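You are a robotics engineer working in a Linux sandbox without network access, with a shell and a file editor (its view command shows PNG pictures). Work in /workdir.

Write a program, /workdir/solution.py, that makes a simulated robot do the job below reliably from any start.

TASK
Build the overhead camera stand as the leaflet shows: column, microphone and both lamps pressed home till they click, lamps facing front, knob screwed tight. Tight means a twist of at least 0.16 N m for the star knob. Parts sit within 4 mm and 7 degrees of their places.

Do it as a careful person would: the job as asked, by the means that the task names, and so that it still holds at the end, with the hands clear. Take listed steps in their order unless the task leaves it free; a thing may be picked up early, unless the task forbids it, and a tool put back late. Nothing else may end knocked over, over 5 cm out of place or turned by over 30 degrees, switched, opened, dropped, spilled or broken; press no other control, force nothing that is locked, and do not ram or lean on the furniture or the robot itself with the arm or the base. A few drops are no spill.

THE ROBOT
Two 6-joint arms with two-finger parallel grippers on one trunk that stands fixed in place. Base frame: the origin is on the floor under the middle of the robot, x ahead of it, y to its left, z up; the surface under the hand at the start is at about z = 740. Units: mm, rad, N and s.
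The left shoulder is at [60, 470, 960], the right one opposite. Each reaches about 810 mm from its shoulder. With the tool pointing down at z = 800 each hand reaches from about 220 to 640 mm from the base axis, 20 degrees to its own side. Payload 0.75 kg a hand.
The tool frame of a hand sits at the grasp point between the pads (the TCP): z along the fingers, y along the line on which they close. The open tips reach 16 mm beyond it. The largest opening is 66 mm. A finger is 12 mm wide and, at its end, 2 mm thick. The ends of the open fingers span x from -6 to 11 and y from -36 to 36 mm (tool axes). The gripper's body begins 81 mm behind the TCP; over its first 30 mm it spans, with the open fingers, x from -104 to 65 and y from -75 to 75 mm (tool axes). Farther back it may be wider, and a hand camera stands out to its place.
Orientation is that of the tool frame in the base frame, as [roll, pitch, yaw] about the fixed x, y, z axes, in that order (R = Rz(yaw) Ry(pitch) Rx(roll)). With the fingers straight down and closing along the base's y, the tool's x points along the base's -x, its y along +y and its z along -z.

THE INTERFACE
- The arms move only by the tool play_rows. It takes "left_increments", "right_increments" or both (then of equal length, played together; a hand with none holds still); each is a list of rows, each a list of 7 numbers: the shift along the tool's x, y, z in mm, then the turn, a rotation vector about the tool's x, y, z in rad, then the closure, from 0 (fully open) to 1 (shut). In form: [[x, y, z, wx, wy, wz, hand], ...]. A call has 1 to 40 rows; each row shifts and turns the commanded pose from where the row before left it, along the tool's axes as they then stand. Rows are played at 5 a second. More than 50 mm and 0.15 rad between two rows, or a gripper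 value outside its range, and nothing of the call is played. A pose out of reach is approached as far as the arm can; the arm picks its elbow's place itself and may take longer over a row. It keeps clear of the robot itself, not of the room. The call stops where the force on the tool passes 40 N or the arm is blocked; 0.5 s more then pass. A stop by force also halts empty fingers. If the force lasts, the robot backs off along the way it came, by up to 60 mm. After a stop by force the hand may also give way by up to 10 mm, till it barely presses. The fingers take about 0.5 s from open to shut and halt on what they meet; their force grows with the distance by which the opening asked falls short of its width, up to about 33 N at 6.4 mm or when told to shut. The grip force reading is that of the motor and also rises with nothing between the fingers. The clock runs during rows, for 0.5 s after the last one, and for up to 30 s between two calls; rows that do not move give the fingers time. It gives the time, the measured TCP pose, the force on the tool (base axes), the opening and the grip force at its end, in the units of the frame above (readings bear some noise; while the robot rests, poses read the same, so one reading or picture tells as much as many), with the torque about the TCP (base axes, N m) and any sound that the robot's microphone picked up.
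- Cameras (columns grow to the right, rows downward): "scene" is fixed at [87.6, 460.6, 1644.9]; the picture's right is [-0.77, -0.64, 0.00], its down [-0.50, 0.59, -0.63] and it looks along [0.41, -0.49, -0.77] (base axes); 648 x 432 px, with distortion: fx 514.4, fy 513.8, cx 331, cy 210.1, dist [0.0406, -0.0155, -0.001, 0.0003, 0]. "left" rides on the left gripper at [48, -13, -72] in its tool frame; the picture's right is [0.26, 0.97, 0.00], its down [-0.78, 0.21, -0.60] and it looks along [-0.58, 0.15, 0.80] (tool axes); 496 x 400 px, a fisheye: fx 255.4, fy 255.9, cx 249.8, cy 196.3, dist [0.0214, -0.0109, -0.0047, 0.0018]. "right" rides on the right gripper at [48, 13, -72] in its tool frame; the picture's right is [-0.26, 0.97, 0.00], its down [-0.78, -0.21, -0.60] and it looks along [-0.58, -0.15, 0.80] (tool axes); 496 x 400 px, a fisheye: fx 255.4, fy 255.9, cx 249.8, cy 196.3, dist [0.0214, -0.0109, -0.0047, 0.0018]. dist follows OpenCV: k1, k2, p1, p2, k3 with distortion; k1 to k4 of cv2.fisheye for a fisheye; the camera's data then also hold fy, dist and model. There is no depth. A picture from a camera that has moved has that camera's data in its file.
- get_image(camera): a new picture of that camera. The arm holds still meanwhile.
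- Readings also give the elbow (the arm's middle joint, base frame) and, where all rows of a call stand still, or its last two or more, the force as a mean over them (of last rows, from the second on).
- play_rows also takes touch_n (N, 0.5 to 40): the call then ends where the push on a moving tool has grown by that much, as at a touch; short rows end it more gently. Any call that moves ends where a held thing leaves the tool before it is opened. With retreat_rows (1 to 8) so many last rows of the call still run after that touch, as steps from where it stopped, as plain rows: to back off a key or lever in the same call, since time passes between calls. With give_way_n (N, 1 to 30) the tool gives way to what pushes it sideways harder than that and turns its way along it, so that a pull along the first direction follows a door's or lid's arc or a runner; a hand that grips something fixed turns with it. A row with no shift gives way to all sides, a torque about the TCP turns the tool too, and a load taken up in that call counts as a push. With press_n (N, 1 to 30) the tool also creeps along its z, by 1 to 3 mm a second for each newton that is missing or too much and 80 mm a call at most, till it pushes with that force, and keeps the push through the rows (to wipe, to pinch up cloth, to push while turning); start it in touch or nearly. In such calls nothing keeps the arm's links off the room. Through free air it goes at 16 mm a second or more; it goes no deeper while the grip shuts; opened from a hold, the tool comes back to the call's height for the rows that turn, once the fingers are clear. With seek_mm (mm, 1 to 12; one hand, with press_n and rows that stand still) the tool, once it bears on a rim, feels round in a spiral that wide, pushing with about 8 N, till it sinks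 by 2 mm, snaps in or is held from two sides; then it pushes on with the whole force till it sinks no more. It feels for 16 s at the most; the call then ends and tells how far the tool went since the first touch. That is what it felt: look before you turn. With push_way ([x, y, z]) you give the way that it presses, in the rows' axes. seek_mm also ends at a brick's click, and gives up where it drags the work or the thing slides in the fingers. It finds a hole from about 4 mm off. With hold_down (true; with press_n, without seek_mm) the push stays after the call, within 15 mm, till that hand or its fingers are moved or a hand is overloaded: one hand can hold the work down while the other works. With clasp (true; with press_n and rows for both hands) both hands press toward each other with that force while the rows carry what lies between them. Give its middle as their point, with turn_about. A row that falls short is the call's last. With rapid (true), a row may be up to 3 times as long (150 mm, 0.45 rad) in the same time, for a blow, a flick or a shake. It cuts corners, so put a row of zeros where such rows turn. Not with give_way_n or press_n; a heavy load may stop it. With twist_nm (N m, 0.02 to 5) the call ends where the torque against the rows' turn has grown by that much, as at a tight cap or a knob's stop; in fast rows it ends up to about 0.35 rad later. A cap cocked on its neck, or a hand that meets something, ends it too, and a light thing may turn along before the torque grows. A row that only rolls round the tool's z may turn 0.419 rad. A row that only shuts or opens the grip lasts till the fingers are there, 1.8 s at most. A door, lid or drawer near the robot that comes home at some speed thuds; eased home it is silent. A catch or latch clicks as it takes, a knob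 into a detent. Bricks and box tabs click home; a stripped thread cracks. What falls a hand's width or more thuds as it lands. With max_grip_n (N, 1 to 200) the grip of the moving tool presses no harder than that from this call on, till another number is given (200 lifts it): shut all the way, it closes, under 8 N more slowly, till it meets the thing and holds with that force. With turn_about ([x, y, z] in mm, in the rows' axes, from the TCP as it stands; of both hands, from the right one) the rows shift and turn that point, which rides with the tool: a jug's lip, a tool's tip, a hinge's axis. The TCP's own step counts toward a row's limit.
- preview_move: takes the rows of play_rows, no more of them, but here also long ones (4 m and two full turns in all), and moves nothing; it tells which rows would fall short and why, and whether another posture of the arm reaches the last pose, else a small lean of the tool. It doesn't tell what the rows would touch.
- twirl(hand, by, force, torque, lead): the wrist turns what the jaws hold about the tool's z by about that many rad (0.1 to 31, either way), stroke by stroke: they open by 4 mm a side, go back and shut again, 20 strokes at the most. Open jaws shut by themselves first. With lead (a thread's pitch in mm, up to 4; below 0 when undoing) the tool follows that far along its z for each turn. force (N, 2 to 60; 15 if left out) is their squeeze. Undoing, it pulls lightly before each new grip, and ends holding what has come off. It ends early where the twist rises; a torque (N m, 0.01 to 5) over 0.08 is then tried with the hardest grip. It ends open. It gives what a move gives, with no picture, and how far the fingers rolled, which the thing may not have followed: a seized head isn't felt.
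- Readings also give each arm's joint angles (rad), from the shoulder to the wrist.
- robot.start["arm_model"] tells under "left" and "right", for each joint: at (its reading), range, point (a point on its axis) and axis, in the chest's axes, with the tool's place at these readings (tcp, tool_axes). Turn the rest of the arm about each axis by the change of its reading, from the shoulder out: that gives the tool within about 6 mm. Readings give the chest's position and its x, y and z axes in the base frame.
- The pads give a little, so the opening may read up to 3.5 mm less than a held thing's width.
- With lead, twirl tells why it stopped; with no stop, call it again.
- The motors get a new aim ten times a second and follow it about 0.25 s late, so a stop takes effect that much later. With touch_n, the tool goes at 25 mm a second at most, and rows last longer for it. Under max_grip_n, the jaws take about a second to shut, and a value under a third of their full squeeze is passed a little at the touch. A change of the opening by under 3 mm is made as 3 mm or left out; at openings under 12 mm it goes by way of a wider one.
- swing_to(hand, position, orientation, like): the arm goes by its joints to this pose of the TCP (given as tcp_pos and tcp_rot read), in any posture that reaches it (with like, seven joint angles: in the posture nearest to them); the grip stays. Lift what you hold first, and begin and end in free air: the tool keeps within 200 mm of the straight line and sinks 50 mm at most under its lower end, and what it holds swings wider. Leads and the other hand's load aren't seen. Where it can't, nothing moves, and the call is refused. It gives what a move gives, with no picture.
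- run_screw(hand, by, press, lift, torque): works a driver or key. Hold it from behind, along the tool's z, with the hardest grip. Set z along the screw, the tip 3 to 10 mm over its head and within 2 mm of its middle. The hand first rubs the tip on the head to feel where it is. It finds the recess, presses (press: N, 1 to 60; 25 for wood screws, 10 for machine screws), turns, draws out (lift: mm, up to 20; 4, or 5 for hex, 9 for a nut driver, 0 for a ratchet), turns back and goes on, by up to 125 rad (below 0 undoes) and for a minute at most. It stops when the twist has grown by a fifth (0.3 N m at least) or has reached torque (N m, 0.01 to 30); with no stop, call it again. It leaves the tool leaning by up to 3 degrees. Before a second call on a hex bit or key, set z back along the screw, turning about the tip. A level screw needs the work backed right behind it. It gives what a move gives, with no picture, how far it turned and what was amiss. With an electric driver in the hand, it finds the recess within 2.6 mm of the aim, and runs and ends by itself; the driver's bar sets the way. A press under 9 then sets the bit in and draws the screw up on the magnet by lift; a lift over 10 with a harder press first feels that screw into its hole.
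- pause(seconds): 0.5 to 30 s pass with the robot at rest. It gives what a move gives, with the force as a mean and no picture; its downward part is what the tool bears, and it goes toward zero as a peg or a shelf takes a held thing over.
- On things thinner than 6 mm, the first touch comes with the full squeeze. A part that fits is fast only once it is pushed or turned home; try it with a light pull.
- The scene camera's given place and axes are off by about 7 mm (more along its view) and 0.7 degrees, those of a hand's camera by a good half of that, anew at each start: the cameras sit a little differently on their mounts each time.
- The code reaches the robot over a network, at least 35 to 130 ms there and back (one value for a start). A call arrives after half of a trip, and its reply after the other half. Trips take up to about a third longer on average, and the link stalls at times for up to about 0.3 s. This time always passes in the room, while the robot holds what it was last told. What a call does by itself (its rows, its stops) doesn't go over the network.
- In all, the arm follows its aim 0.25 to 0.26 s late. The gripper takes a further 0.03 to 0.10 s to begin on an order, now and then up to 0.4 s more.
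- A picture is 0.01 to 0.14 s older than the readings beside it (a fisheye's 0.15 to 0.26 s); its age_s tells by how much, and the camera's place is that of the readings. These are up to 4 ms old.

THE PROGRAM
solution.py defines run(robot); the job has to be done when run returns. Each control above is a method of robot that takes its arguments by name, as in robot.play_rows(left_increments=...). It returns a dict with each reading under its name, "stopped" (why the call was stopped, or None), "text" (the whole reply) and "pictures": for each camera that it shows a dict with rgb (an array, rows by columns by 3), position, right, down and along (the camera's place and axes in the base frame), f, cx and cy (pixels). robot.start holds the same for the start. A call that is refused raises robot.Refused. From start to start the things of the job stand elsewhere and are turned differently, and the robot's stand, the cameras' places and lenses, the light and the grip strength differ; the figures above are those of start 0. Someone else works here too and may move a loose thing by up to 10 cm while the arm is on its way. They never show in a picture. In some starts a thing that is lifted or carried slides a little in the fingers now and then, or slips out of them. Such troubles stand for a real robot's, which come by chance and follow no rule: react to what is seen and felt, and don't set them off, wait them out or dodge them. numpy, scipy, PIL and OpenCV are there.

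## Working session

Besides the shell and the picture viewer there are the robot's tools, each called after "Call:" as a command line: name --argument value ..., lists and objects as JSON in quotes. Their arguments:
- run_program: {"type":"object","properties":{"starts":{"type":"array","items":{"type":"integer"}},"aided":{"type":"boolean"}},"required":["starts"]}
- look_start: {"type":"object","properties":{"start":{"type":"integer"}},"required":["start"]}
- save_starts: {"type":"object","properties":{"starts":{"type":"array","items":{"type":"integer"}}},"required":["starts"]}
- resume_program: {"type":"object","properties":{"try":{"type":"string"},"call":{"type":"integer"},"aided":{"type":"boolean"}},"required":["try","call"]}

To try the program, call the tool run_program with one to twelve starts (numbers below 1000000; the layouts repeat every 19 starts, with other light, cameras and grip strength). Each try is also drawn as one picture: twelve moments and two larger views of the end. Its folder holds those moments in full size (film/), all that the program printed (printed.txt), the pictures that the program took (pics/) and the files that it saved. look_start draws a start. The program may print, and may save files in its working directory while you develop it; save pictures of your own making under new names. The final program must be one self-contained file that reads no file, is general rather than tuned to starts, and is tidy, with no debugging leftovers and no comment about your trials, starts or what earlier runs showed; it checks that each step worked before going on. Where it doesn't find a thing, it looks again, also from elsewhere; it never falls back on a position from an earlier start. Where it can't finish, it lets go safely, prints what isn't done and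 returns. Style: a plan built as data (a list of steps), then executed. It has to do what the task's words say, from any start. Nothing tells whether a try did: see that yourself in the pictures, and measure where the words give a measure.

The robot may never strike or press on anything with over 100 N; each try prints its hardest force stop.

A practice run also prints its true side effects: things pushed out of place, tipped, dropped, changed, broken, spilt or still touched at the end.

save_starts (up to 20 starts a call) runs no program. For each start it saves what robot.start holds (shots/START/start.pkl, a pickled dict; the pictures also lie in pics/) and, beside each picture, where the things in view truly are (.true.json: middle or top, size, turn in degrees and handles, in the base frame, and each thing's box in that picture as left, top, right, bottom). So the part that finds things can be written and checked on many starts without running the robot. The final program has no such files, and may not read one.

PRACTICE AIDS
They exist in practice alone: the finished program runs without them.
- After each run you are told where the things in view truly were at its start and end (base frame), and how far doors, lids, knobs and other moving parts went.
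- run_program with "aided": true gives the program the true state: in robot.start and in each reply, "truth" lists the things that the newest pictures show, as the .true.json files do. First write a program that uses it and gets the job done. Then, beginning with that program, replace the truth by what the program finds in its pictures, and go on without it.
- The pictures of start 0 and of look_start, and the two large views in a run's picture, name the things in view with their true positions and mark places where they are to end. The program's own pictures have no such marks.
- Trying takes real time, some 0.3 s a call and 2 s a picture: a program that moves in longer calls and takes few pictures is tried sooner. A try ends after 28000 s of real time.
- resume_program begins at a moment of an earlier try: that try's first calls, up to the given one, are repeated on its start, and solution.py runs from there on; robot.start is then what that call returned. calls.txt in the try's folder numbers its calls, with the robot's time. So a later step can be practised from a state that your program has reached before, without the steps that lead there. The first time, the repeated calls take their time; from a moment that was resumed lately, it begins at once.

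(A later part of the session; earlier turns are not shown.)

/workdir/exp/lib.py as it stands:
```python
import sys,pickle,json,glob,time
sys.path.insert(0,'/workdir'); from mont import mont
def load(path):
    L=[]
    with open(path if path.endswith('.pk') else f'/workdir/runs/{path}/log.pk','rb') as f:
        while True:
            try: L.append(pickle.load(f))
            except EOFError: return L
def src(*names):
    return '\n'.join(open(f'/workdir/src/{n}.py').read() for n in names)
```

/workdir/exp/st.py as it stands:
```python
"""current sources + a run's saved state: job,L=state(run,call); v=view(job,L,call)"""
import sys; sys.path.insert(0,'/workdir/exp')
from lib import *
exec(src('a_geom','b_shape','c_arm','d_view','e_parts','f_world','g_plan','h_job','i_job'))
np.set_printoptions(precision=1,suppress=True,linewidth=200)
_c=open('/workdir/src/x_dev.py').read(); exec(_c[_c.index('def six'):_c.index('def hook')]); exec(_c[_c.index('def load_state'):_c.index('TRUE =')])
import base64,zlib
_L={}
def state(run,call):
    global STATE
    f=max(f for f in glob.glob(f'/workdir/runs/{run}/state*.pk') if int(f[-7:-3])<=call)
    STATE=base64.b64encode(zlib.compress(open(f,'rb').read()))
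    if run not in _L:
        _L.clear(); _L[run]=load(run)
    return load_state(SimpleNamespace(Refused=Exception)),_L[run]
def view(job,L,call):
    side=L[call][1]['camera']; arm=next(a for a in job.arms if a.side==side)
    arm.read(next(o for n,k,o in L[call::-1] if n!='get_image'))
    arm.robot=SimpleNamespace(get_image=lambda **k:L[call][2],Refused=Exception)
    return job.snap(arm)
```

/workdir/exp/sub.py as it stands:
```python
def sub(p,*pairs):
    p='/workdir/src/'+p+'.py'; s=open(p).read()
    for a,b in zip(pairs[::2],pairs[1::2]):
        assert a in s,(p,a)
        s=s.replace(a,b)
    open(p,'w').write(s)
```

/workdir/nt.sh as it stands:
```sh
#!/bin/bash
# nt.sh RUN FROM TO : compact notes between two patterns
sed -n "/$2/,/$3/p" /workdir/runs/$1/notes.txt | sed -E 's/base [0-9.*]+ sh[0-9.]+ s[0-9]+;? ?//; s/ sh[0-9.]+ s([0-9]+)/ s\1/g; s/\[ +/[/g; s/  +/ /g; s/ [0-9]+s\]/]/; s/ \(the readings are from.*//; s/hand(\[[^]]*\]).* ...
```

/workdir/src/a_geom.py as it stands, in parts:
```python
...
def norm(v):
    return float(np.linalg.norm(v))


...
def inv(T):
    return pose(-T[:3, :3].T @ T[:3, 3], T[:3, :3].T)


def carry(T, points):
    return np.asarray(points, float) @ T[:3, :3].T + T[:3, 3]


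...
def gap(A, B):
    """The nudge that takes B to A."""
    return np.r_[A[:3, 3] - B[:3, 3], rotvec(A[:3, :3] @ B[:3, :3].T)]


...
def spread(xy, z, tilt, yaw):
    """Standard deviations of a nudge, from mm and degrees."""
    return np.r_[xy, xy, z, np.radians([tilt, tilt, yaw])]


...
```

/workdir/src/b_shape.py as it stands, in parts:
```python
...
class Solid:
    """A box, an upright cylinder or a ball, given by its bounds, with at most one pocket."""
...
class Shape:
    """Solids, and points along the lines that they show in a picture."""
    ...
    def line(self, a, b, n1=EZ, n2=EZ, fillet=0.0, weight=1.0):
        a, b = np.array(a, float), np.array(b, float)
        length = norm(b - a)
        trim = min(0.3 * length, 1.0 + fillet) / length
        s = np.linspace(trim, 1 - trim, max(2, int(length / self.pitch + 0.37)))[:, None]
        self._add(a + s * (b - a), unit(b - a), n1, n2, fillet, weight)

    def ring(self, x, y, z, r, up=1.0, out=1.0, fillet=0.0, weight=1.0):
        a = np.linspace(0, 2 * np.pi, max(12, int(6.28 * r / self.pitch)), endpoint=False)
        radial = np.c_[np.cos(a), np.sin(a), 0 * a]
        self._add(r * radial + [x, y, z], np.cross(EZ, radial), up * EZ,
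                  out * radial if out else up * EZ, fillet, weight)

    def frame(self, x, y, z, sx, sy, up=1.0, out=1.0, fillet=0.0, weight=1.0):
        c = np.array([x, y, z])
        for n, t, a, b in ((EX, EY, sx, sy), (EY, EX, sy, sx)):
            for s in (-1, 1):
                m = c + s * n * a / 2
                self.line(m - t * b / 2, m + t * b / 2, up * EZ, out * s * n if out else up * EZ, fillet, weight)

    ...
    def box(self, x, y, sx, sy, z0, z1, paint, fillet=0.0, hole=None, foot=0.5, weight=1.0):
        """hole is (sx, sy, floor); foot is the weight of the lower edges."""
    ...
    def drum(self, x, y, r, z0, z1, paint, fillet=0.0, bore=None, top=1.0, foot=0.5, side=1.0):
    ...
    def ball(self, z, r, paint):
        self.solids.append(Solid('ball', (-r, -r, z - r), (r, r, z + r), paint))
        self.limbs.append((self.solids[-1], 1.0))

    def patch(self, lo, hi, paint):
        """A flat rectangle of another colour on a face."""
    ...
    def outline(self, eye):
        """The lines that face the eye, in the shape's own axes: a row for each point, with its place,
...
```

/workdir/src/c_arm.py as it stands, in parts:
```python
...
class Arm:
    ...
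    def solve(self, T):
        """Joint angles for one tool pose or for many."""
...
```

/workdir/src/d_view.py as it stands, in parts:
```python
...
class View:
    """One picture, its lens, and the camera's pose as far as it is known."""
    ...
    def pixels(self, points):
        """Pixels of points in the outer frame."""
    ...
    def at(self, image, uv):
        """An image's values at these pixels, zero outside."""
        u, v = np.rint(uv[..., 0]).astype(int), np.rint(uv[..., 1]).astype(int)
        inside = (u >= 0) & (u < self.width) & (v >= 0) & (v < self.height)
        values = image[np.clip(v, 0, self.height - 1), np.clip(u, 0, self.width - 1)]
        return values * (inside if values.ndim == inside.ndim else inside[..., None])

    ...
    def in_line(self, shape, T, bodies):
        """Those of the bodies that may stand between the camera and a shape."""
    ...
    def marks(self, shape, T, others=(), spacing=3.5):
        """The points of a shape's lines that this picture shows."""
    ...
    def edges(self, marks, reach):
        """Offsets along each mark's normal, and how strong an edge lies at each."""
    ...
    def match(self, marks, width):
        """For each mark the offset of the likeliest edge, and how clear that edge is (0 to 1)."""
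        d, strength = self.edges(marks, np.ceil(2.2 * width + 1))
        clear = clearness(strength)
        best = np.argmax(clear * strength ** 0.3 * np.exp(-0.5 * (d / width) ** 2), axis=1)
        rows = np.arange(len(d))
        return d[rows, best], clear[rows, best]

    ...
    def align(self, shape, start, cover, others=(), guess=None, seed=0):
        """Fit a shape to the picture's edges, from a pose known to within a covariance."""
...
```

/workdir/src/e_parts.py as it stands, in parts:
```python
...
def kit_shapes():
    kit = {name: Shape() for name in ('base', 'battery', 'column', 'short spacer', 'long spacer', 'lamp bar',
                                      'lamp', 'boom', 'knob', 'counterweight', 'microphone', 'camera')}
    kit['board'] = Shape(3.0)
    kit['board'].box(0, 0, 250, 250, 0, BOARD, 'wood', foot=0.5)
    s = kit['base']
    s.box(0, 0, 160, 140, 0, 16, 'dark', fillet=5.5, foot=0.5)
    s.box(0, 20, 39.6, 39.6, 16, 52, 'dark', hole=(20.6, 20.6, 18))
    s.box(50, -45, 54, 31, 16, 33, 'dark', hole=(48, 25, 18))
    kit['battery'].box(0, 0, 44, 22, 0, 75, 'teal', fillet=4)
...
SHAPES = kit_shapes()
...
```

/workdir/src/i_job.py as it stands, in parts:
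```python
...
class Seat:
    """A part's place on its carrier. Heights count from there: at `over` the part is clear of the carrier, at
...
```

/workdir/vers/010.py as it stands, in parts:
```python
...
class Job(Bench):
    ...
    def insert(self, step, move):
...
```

```bash
cd /workdir/exp && cat /tmp/a.txt /tmp/b.txt | tail; cat > refit.py <<'EOF'
"""refit.py KIND: per-line offsets of a shape's model against the pictures (Gauss-Newton over the dims, poses refitted)"""
from st import *
import re
View.colours=lambda *a:(1.0,0.0)
def data(kind,n=45,near=330):
    D=[]
    for f in sorted(glob.glob('/workdir/tmp/looks_*.pk')):
        for d in pickle.load(open(f,'rb')):
            for name,(k,T) in d['poses'].items():
                if k==kind and d['fits'].get(name,0)>0.55 and norm(T[:3,3]-d['T'][:3,3])<near: D.append((d,name))
    out=[]
    for i in np.random.default_rng(0).permutation(len(D))[:n]:
        d,name=D[i]; v=View(d['pic']); v.T,v.free=d['T'],d['free']; T=d['poses'][name][1]
        out.append((v,T,v.in_line(SHAPES[kind],T,[(SHAPES[k],U) for m,(k,U) in d['poses'].items() if m!=name])))
    return out
def refit(kind,build,p,fixed=(),n=45,near=330,rounds=4):
    D=data(kind,n,near); names=list(p); x=np.array([p[k] for k in names],float); x0=x.copy()
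    mk=lambda x:build(SimpleNamespace(**dict(zip(names,x))))
    cov=np.diag(spread(1.0,1.0,0.6,0.6)**2); poses=[T for v,T,o in D]
    for it in range(rounds):
        s=mk(x); S=[mk(x+0.02*e) for e in np.eye(len(x))]; H=np.eye(len(x))/1.5**2; g=-H@(x-x0); E=[]; lines={}
        for i,(v,T0,others) in enumerate(D):
            f=v.align(s,T0,cov,others)
            if f is None: continue
            E.append(f.edges); T=poses[i]=f.T; m=v.marks(s,T,others); grain=0.55+0.16*m.scale
            eye=carry(inv(T),v.T[:3,3]); rows=s.outline(eye); uv=v.pixels(carry(T,rows[:,:3]))
            idx=np.linalg.norm(uv[None]-m.uv[:,None]+1e3*(rows[None,:,10:11]!=m.line[:,None,None]),axis=2).argmin(1)
            J=[]
            for s2 in S:
                r2=s2.outline(eye)
                if len(r2)==len(rows): J.append(((v.pixels(carry(T,r2[idx,:3]))-m.uv)*m.normal).sum(1)/0.02)
                else: J.append(np.zeros(len(idx)))
            J=np.array(J).T; wd=(2.2 if it<rounds-2 else 1.3); off,clear=v.match(m,wd*np.median(grain)/0.8)
            w=m.weight*clear/grain**2/(1+0.25*np.bincount(m.line)[m.line])/(1+(off/grain/wd)**2)**2
            A=np.c_[J,m.pull]; N=(A.T*w)@A; b=(A.T*w)@off; k=len(x)
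            N[k:,k:]+=np.linalg.inv(cov); b[k:]-=np.linalg.inv(cov)@gap(T,T0); K=N[:k,k:]@np.linalg.inv(N[k:,k:])
            H+=N[:k,:k]-K@N[k:,:k]; g+=b[:k]-K@b[k:]
            for l in set(m.line): lines.setdefault(l,[]).append((clear*np.exp(-.5*(off/grain)**2))[m.line==l].mean())
        x=x+1.3*np.linalg.solve(H,g); print(kind,len(E),f'edges {np.mean(E):.3f}',end='; ')
    print(); print(' '.join(f'{k}={a:.1f}({a-b:+.1f}±{e:.1f})' for k,a,b,e in zip(names,x,x0,np.sqrt(np.diag(np.linalg.inv(H))))))
    print('weak lines',[(int(l),len(v),round(np.mean(v),2)) for l,v in sorted(lines.items()) if len(v)>4 and np.mean(v)<0.45])
    return D,poses,mk(x)
def show(D,poses,s,pick,file='/tmp/m.png',size=460):
    ims=[]
    for i in pick:
        v,T=D[i][0],poses[i]; im=(255*(v.rgb[...,::-1]/255.)**.55).astype(np.uint8); m=v.marks(s,T,D[i][2],5)
        c=(m.uv.min(0)+m.uv.max(0))/2; z=size/(np.ptp(m.uv,axis=0).max()*1.15); M=np.array([[-z,0,size/2+z*c[0]],[0,-z,size/2+z*c[1]]])
        im=cv2.warpAffine(im,M,(size,size),flags=cv2.INTER_CUBIC)
        for u in m.uv@M[:,:2].T+M[:,2]: cv2.circle(im,tuple(np.rint(u*4).astype(int)),3,(0,255,0),-1,cv2.LINE_AA,2)
        ims.append(im)
    cv2.imwrite(file,np.vstack([np.hstack(ims[i:i+3]) for i in range(0,len(ims),3)]))
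EOF
cat > rf1.py <<'EOF'
from refit import *
def base(p):
    s=Shape(); s.box(0,0,160,140,0,p.top,'dark',fillet=p.f,foot=0.5); s.box(0,p.sy,p.sw,p.sw,p.top,p.sz,'dark',hole=(p.hole,p.hole,18))
    s.box(p.hx,p.hy,p.hw,p.hd,p.top,p.hz,'dark',hole=(p.iw,p.id,18)); return s
D,P,s=refit('base',base,dict(top=16,f=5.5,sy=20,sw=39.6,sz=52,hole=20.6,hx=48.2,hy=-45,hw=54,hd=31,hz=33,iw=48,id=25),near=260,rounds=5)
show(D,P,s,range(6))
EOF
python3 rf1.py
```

```text
014_start9 156
All is done.
014_start2 122
Trouble: the knob is out of reach
Trouble: the knob is out of reach
Trouble: the knob is out of reach
Trouble: the knob is out of reach
Trouble: the knob is out of reach
Not done: tighten the knob, fit the counterweight, fit the microphone, press the microphone, fit the camera
014_start0 104
base 45 edges 0.744; base 45 edges 0.786; base 45 edges 0.794; base 45 edges 0.792; base 45 edges 0.792; 
top=15.5(-0.5±0.2) f=3.9(-1.6±0.3) sy=19.9(-0.1±0.1) sw=39.5(-0.1±0.1) sz=51.5(-0.5±0.2) hole=20.1(-0.5±0.1) hx=48.5(+0.3±0.1) hy=-44.4(+0.6±0.1) hw=53.1(-0.9±0.2) hd=30.7(-0.3±0.1) hz=34.4(+1.4±0.2) iw=47.9(-0.1±0.2) id=24.8(-0.2±0.1)
weak lines [(24, 20, np.float64(0.24)), (25, 14, np.float64(0.18)), (34, 9, np.float64(0.11)), (42, 27, np.float64(0.41))]
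```

View /tmp/m.png

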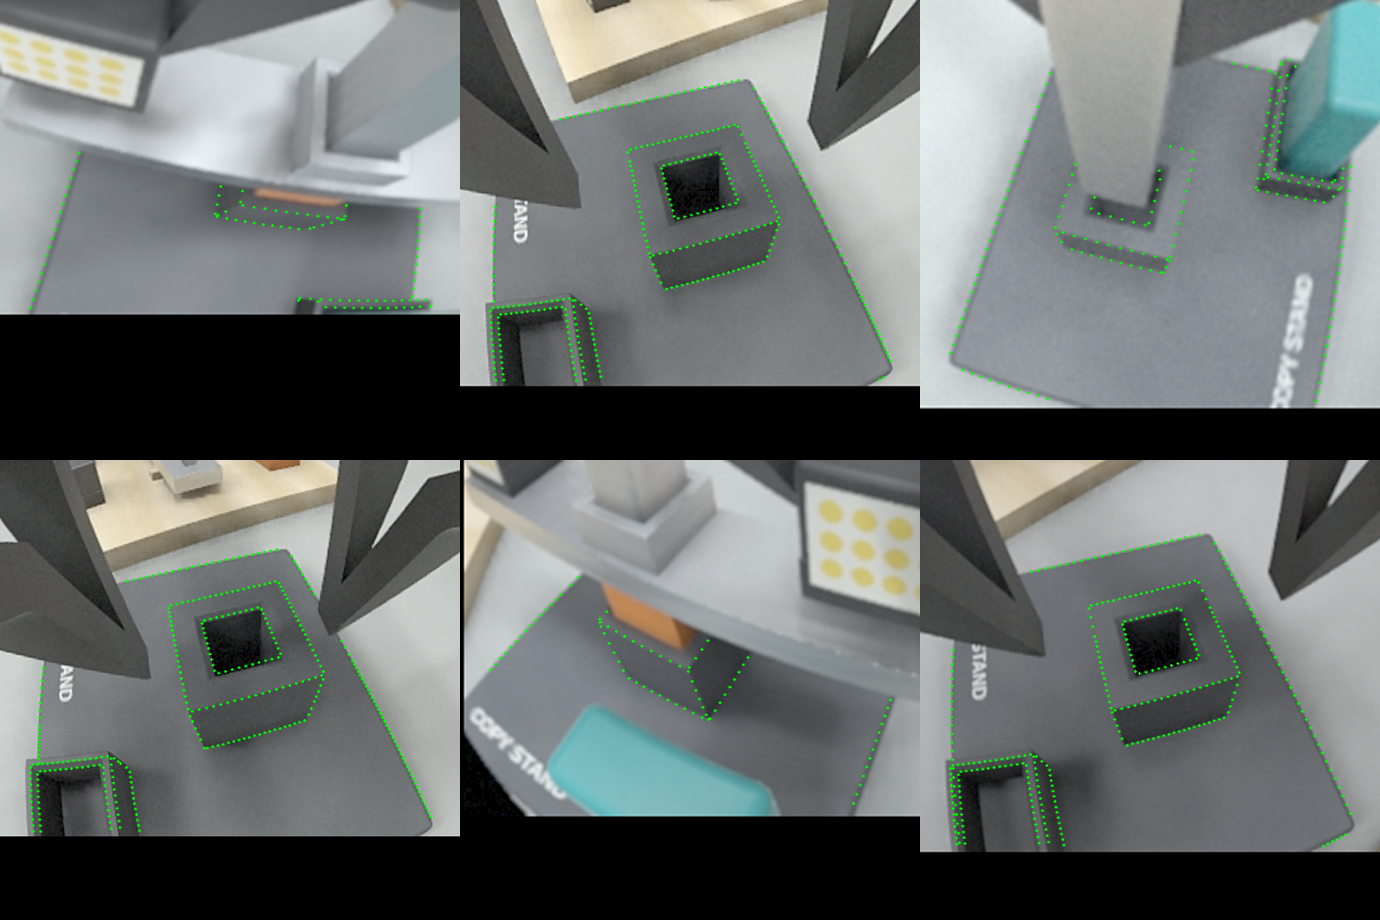

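```bash
cd /workdir/exp && python3 - <<'EOF'
from sub import sub
sub('b_shape','''"""hole is (sx, sy, floor); foot is the weight of the lower edges."""''','''"""hole is (sx, sy, floor, chamfer); foot is the weight of the lower edges."""''',
'''            hx, hy, floor = hole
            self.frame(x, y, z1, hx, hy, 1, -1, 0, weight)
            pocket = Solid('box', (x - hx / 2, y - hy / 2, floor), (x + hx / 2, y + hy / 2, z1 + 1))
''','''            hx, hy, floor, c = hole
            self.frame(x, y, z1, hx + 2 * c, hy + 2 * c, 1, -1, 0, 0.7 * weight)
            self.frame(x, y, z1 - c, hx, hy, 1, -1, 0, 0.7 * weight)
            hx, hy = (hx + c) / 2, (hy + c) / 2
            pocket = Solid('box', (x - hx, y - hy, floor), (x + hx, y + hy, z1 + 1))
''')
sub('e_parts','hole=(20.6, 20.6, 18)','hole=(20.6, 20.6, 18, 2)','hole=(48, 25, 18)','hole=(45.4, 23.4, 18, 1.5)','hole=(21, 21, -1)','hole=(21, 21, -1, 2)','hole=(22.6, 22.6, -1)','hole=(21, 21, -1, 2)','hole=(64.6, 46.6, 4)','hole=(62, 44, 4, 1.5)')
EOF
cat > rf1.py <<'EOF'
from refit import *
def base(p):
    s=Shape(); s.box(0,0,160,140,0,p.top,'dark',fillet=p.f,foot=0.5); s.box(0,p.sy,p.sw,p.sw,p.top,p.sz,'dark',hole=(p.hole,p.hole,18,p.c))
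    s.box(p.hx,p.hy,p.hw,p.hd,p.top,p.hz,'dark',hole=(p.iw,p.id,18,p.c2)); return s
D,P,s=refit('base',base,dict(top=16,f=4,sy=20,sw=39.6,sz=52,hole=20.6,c=2,hx=48.2,hy=-45,hw=53,hd=31,hz=36,iw=45.4,id=23.4,c2=1.5),near=260,rounds=5,n=60)
def boom(p):
    s=Shape()
    s.box(0,(p.end-86)/2,p.w,p.end+86,0,p.t,'metal'); s.box(0,0,p.hub,p.hub,p.t,26,'metal',hole=(p.hole,p.hole,-1,p.c))
    s.drum(0,60,p.r1,p.t,p.z1,'metal'); s.drum(0,-55,p.r2,p.t,p.z2,'metal')
    s.box(0,p.ty,p.tw,p.td,0,p.tz,'dark',hole=(p.iw,p.id,4,p.c2)); s.ring(p.lx,p.ty,4,p.lr,1,-1); return s
D,P,s=refit('boom',boom,dict(end=80,w=36,t=12,hub=31,hole=21,c=2,r1=4.8,z1=29.5,r2=3.6,z2=20,ty=-112,tw=70,td=52,tz=16,iw=62,id=44,c2=1.5,lx=12,lr=12.8),near=200,rounds=5,n=60)
show(D,P,s,range(6))
EOF
cat > rf2.py <<'EOF'
from refit import *
def bar(p):
    s=Shape(); s.box(0,0,p.l,p.w,0,p.t,'metal'); s.box(0,0,p.hub,p.hub,p.t,p.hz,'metal',hole=(p.hole,p.hole,-1,p.c))
    for x in (-78,78): s.box(x,0,p.px,p.py,p.t,p.pz,'metal',weight=0.6)
    return s
D,P,s=refit('lamp bar',bar,dict(l=194,w=36,t=12,hub=31,hz=26,hole=21,c=2,px=9,py=9,pz=20),near=200)
def box(paint,hole):
    def f(p):
        s=Shape(); s.box(0,0,p.w,p.w if hole else p.d,0,p.h,paint,fillet=0 if hole else p.f,hole=hole and (p.hole,p.hole,-1,p.c)); return s
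    return f
refit('short spacer',box('orange',1),dict(w=29.6,h=22,hole=21,c=2),near=170)
refit('long spacer',box('dark',1),dict(w=29.6,h=40,hole=21,c=2),near=170)
refit('battery',box('teal',0),dict(w=44,d=22,h=75,f=4),near=190)
def lamp(p):
    s=Shape(); s.box(0,0,p.w,p.d,0,p.h,'dark',fillet=p.f); s.patch((-p.x,-p.d/2,p.z0),(p.x,-p.d/2,p.z1),'light'); return s
refit('lamp',lamp,dict(w=36,d=28,h=36,f=2,x=15.3,z0=5.2,z1=32.6),near=170)
def col(p):
    s=Shape(); s.box(0,0,p.w,p.w,0,p.h,'metal'); s.drum(0,0,p.r,p.h,p.top,'metal',side=.5,top=.5); return s
refit('column',col,dict(w=20,h=146,r=3.8,top=160),near=260)
def cw(p):
    s=Shape(); s.drum(0,0,p.r,0,p.h,'yellow',bore=p.b,fillet=p.f); return s
refit('counterweight',cw,dict(r=17.9,h=24,b=5,f=0.3),near=170)
def mic(p):
    s=Shape(); s.drum(0,0,p.r,0,26.3,'dark',top=0); s.ball(p.z,p.R,'metal'); return s
refit('microphone',mic,dict(r=7.7,z=34.3,R=11.2),near=170)
def cam(p):
    s=Shape(); s.box(0,0,p.w,p.d,0,p.h,'white',fillet=p.f); s.patch((p.x0,-p.y,p.h),(p.x1,p.y,p.h),None); s.drum(12,0,11,-11,0,'dark',top=0)
    for y in (-p.by,0,p.by): s.drum(p.bx,y,p.br,27,p.bz,'red' if y>0 else None,foot=0,side=0)
    return s
refit('camera',cam,dict(w=60,d=42,h=28,f=3,x0=-26.2,x1=14.2,y=15.9,bx=21.8,by=11.5,br=3.3,bz=28.1),near=200)
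EOF
export OMP_NUM_THREADS=1; (python3 rf1.py > /tmp/a.txt 2>&1 & python3 rf2.py > /tmp/b.txt 2>&1; wait); cat /tmp/a.txt /tmp/b.txt | sed 's/np.float64//g' | cut -c1-420
```

```text
base 60 edges 0.794; base 60 edges 0.833; base 60 edges 0.834; base 60 edges 0.835; base 60 edges 0.833; 
top=15.4(-0.6±0.2) f=3.4(-0.6±0.2) sy=20.0(-0.0±0.1) sw=39.8(+0.2±0.1) sz=51.2(-0.8±0.2) hole=20.7(+0.1±0.1) c=1.9(-0.1±0.0) hx=48.2(-0.0±0.1) hy=-45.0(+0.0±0.1) hw=53.6(+0.6±0.1) hd=31.7(+0.7±0.1) hz=35.2(-0.8±0.2) iw=45.4(+0.0±0.2) id=23.6(+0.2±0.1) c2=1.8(+0.3±0.1)
weak lines [(8, 6, (0.41)), (50, 33, (0.45))]
boom 60 edges 0.757; boom 60 edges 0.785; boom 60 edges 0.786; boom 60 edges 0.785; boom 60 edges 0.787; 
end=79.7(-0.3±0.1) w=36.0(+0.0±0.1) t=12.1(+0.1±0.1) hub=30.7(-0.3±0.0) hole=20.9(-0.1±0.1) c=1.4(-0.6±0.0) r1=4.9(+0.1±0.0) z1=28.4(-1.1±0.1) r2=3.9(+0.3±0.0) z2=19.9(-0.1±0.1) ty=-112.3(-0.3±0.1) tw=69.8(-0.2±0.1) td=52.1(+0.1±0.1) tz=15.5(-0.5±0.1) iw=61.7(-0.3±0.1) id=43.9(-0.1±0.1) c2=1.4(-0.1±0.0) lx=11.9(-0.1±0.1) lr=12.9(+0.1±0.1)
weak lines [(29, 28, (0.39)), (48, 40, (0.35))]
lamp bar 45 edges 0.782; lamp bar 45 edges 0.807; lamp bar 45 edges 0.810; lamp bar 45 edges 0.811; 
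l=193.8(-0.2±0.2) w=36.0(+0.0±0.1) t=12.1(+0.1±0.1) hub=30.7(-0.3±0.1) hz=26.0(+0.0±0.1) hole=20.8(-0.2±0.1) c=1.3(-0.7±0.1) px=8.9(-0.1±0.1) py=8.8(-0.2±0.1) pz=19.6(-0.4±0.2)
weak lines [(29, 15, (0.41)), (30, 20, (0.39))]
short spacer 26 edges 0.710; short spacer 26 edges 0.794; short spacer 26 edges 0.795; short spacer 26 edges 0.797; 
w=29.8(+0.2±0.1) h=22.0(+0.0±0.1) hole=20.9(-0.1±0.1) c=1.3(-0.7±0.1)
weak lines [(12, 22, (0.35)), (13, 25, (0.41))]
long spacer 29 edges 0.771; long spacer 29 edges 0.808; long spacer 29 edges 0.810; long spacer 29 edges 0.809; 
w=29.6(+0.0±0.1) h=40.1(+0.1±0.1) hole=21.0(-0.0±0.1) c=1.5(-0.5±0.0)
weak lines [(12, 24, (0.43)), (13, 28, (0.45))]
battery 45 edges 0.822; battery 45 edges 0.826; battery 45 edges 0.826; battery 45 edges 0.827; 
w=43.9(-0.1±0.2) d=22.0(+0.0±0.1) h=75.1(+0.1±0.3) f=4.0(-0.0±0.0)
weak lines [(3, 44, (0.43))]
lamp 45 edges 0.878; lamp 45 edges 0.897; lamp 45 edges 0.896; lamp 45 edges 0.897; 
w=35.6(-0.4±0.1) d=27.9(-0.1±0.1) h=36.5(+0.5±0.1) f=2.1(+0.1±0.0) x=15.3(-0.0±0.0) z0=5.6(+0.4±0.2) z1=32.7(+0.1±0.2)
weak lines []
column 45 edges 0.752; column 45 edges 0.761; column 45 edges 0.762; column 45 edges 0.761; 
w=20.1(+0.1±0.1) h=145.9(-0.1±0.2) r=3.4(-0.4±0.0) top=159.7(-0.3±0.2)
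weak lines [(13, 39, (0.27))]
counterweight 22 edges 0.886; counterweight 22 edges 0.910; counterweight 22 edges 0.908; counterweight 22 edges 0.908; 
r=17.8(-0.1±0.1) h=24.1(+0.1±0.2) b=5.2(+0.2±0.1) f=-0.2(-0.5±0.2)
weak lines []
microphone 20 edges 0.845; microphone 20 edges 0.851; microphone 20 edges 0.850; microphone 20 edges 0.847; 
r=7.7(+0.0±0.0) z=34.3(+0.0±0.2) R=11.3(+0.1±0.1)
weak lines []
camera 21 edges 0.830; camera 21 edges 0.839; camera 21 edges 0.903; camera 21 edges 0.837; 
w=60.2(+0.2±0.3) d=42.1(+0.1±0.2) h=27.7(-0.3±0.4) f=2.9(-0.1±0.3) x0=-26.2(-0.0±0.1) x1=14.1(-0.1±0.1) y=15.9(+0.0±0.1) bx=21.9(+0.1±0.2) by=11.6(+0.1±0.1) br=3.2(-0.1±0.0) bz=28.4(+0.3±0.6)
weak lines [(1, 21, (0.4)), (18, 21, (0.22))]
```

View /tmp/m.png

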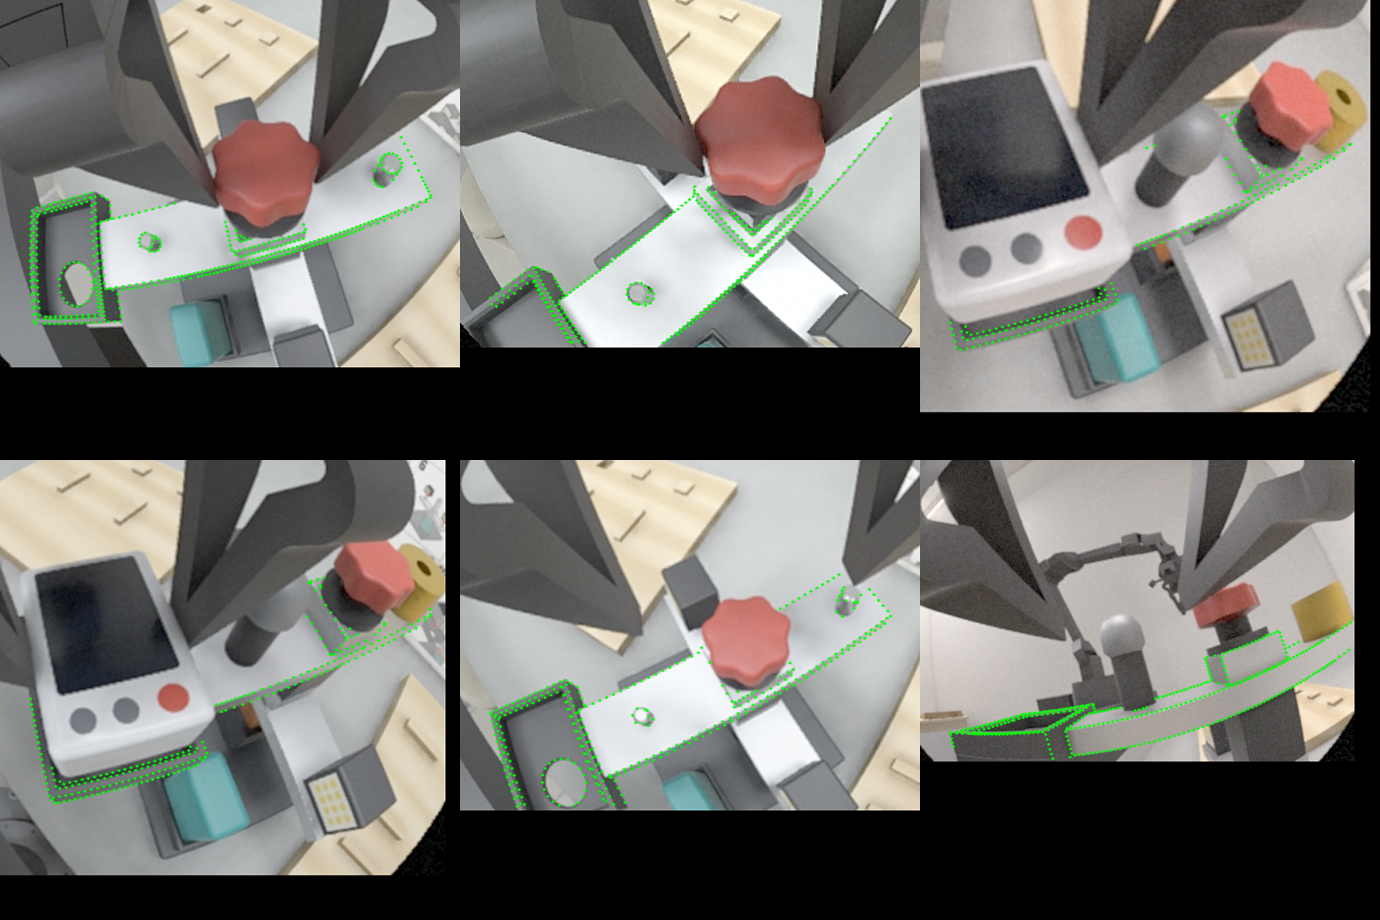

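```bash
cd /workdir && python3 - <<'EOF'
import sys; sys.path.insert(0,'exp')
from sub import sub
sub('e_parts',"fillet=5.5, foot=0.5)","fillet=3.8, foot=0.5)","s.box(0, 20, 39.6, 39.6, 16, 52, 'dark', hole=(20.6, 20.6, 18, 2))","s.box(0, 20, 39.8, 39.8, 16, 52, 'dark', hole=(20.7, 20.7, 18, 1.9))",
"s.box(50, -45, 54, 31, 16, 33, 'dark', hole=(45.4, 23.4, 18, 1.5))","s.box(48.1, -45, 53.6, 31.7, 16, 36, 'dark', hole=(45.5, 23.6, 18, 1.8))",
"drum(0, 0, 3.8, 146, 160, 'metal', side=0.5, top=0.5)","drum(0, 0, 3.6, 146, 160, 'metal', side=0.5, top=0.5, foot=0)",
"kit['short spacer'].box(0, 0, 29.6, 29.6, 0, 22, 'orange', hole=(21, 21, -1, 2))","kit['short spacer'].box(0, 0, 29.8, 29.8, 0, 22, 'orange', hole=(20.9, 20.9, -1, 1.4))",
"kit['long spacer'].box(0, 0, 29.6, 29.6, 0, 40, 'dark', hole=(21, 21, -1, 2))","kit['long spacer'].box(0, 0, 29.7, 29.7, 0, 40, 'dark', hole=(20.9, 20.9, -1, 1.4))",
"s.box(0, 0, 31, 31, 12, 26, 'metal', hole=(21, 21, -1, 2))","s.box(0, 0, 30.7, 30.7, 12, 26, 'metal', hole=(20.9, 20.9, -1, 1.4))",
"s.box(x, 0, 9, 9, 12, 20, 'metal', weight=0.6)","s.box(x, 0, 8.9, 8.9, 12, 19.7, 'metal', weight=0.6)",
"kit['lamp'].box(0, 0, 36, 28, 0, 36, 'dark', fillet=2)","kit['lamp'].box(0, 0, 35.8, 28, 0, 36.2, 'dark', fillet=2)","(-15.3, -14, 5.2), (15.3, -14, 32.6)","(-15.3, -14, 5.3), (15.3, -14, 32.5)",
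"s.box(0, -4, 36, 166, 0, 12, 'metal')","s.box(0, -3.1, 36, 166, 0, 12, 'metal')","s.drum(0, 59.5, 4.8, 12, 29.5, 'metal')","s.drum(0, 60, 4.9, 12, 28.6, 'metal')","s.drum(0, -55.3, 3.6, 12, 20, 'metal')","s.drum(0, -55, 3.9, 12, 20, 'metal')",
"s.box(0, -113, 70, 52, 0, 16, 'dark', hole=(62, 44, 4, 1.5))","s.box(0, -112.1, 69.8, 52, 0, 15.7, 'dark', hole=(61.7, 43.8, 4, 1.4))","s.ring(11.7, -113, 4, 12.8, 1, -1)","s.ring(12, -112.1, 4, 12.9, 1, -1)",
"drum(0, 0, 17.9, 0, 24, 'yellow', bore=5.0)","drum(0, 0, 17.9, 0, 24, 'yellow', bore=5.2)","ball(34.3, 11.2,","ball(34.3, 11.3,","('y', 31, (50, -45, 30))","('y', 31.7, (48, -45, 31))")
sub('i_job',"Seat('base', (50, -45, 18), 15, 15, play=(1.0, 1.0, 2.5))","Seat('base', (48.1, -45, 18), 18, 18, play=(0.6, 1.0, 1.5))",
"(0, 59.5, 12), 17.5, 17.5)","(0, 60, 12), 18, 18)","(0, -55.3, 12), 8","(0, -55, 12), 8","(0, -113, 4), 23, 12, play=(1.2, 1.0, 2.0))","(0, -112, 4), 23, 12, play=(0.7, 1.0, 1.5))")
EOF
./nt.sh 014_start0 '== new base' '== do_fit batt' 130 | grep -v 'look r stand\|look l stand'; for r in 17 9 2 0; do grep -h 'ERR' runs/014_start$r/notes.txt | grep -v knob | sed -E 's/.*; ([a-z ]+) [0-9.*]+ s[0-9]+ miss.*ERR(\[[^]]*\]).*/\1 \2/' | tr -d '[]' ; done | python3 -c "
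import sys,re,numpy as np
from collections import defaultdict
D=defaultdict(list)
for l in sys.stdin:
    m=re.match(r'([a-z ]+?) +(-?[\d.]+) +(-?[\d.]+) +(-?[\d.]+)',l)
    if m: D[m[1]].append([float(m[i]) for i in (2,3,4)])
for k,v in D.items(): print(k,len(v),np.mean(v,0).round(1),np.std(v,0).round(1))"
```

```text
[22] == new base cpu 5
[29] took base left cost 2.1 w39.6 c[0 20 36] open55.6 lean 40/40 read w39.9 [530. -24.8 740.4] t0.2 y-69.6
[30] do_site short [-19.3 -18.1 3.5] F [16.2 4.8 -0.4]
[42] took base left cost 0.9 w39.6 c[0 20 36] open55.6 lean 32/32 read w39.9 [470.2 -24.3 740.4] t0.3 y-66.6
[43] do_site short [-24.1 -18.7 2.8] F [16.6 4.5 -4.9]
[55] took base left cost 0.4 w39.6 c[0 20 36] open55.6 lean 24/24 read w39.9 [412.9 -26. 740.2] t0.5 y-63.7
[56] do_site short [-16.1 -11.1 2. ] F [18. -1. -3.7]
[68] took base left cost 0.3 w39.6 c[0 20 36] open55.6 lean 16/16 read w39.9 [383.9 -20.4 740.2] t0.1 y-62.5
[69] do_site short [-13.5 -8.7 0.6] F [15.4 1.4 -3.8]
[81] took base left cost 0.3 w39.6 c[0 20 36] open55.6 lean 16/16 read w39.9 [373.7 -24. 740.2] t0.1 y-62.0
[82] do_site short [-12.3 -11.5 0.5] F [2.2 21. 3.7]
[94] took base left cost 0.3 w39.6 c[0 20 36] open55.6 lean 16/16 read w39.9 [373.5 -24. 740.3] t0.1 y-61.9
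[95] do_site short [-12.1 -11.5 0.5] F [1.8 22.1 5.2]
[107] took base left cost 0.3 w39.6 c[0 20 36] open55.6 lean 16/16 read w39.9 [373.4 -24.1 740.3] t0.1 y-61.8
[108] do_site short [-12.2 -11.3 0.4] F [2.3 21.1 3.8]
[120] took base left cost 0.3 w39.6 c[0 20 36] open55.6 lean 16/16 read w39.9 [373.4 -23.9 740.3] t0.1 y-62.0
[121] do_site short [-12.1 -11.3 0.2] F [2.3 20.4 5.2]
[126] base at [373.4 -23.9 740.3] t0.0 y-61.9 7.31
[126] == do_fit battery cpu 41
battery 28 [ 0.8 -1.1  1.5] [0.5 0.8 2. ]
column 16 [0.8 0.  0.2] [0.6 0.9 1.1]
short spacer 12 [ 0.4  0.  -1. ] [0.5 0.5 0.7]
lamp bar 12 [ 0.3 -0.  -0.8] [0.6 0.6 0.5]
left lamp 16 [-0.1 -0.2  0. ] [0.5 0.4 0.2]
right lamp 16 [-0.  -0.5 -0.1] [0.4 0.4 1.1]
long spacer 12 [ 0.9 -0.1 -0.8] [0.7 0.5 0.7]
boom 12 [-0.2 -1.1 -0.5] [0.7 0.5 0.5]
counterweight 9 [-0.   0.7  0.4] [0.6 1.  0.6]
microphone 12 [0.4 0.1 0.7] [0.6 0.4 0.9]
camera 9 [ 0.2 -0.4  0.7] [0.3 0.5 0.5]
```

```bash
cd /workdir/exp && cat > edge.py <<'EOF'
from st import *
for f in sorted(glob.glob('/workdir/tmp/looks_*.pk')):
    L=pickle.load(open(f,'rb')); ds=np.arange(170,270,2.); S=np.zeros(len(ds)); N=0
    for d in L[8::2]:
        v=View(d['pic']); v.T,v.free=d['T'],d['free']; b=d['poses']['right board'][1][:3,3]
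        P=np.array([[[b[0]-o,y,740] for y in range(-300,300,20)] for o in ds]); uv=v.pixels(P)
        ok=(v.at(v.free,uv)>0).all(0)&(np.linalg.norm(P[0]-v.T[:3,3],axis=1)<400)
        S+=np.log(v.at(v.smooth,uv).mean(2)+5)[:,ok].sum(1); N+=ok.sum()
    g=np.diff(S/N); print(f[-14:],b,N,ds[g.argmin()]+1,np.round(g[g.argmin()-3:g.argmin()+4]*100))
EOF
python3 edge.py
```

```text
_014_start0.pk [ 463.7 -271.9  738.9] 135 219.0 [-1. -3. -6. -7. -4. -1. -1.]
014_start17.pk [ 413.2 -222.4  739.4] 209 219.0 [ -1.  -2.  -5. -10.  -7.  -4.  -1.]
_014_start2.pk [ 413.  -320.3  739.5] 235 261.0 [ -3.  -2.  -5. -11.  -5.  -4.  -4.]
_014_start9.pk [ 412.7 -270.4  740.2] 249 255.0 [ -3.  -5. -10. -15.  -7.  -5.  -2.]
```

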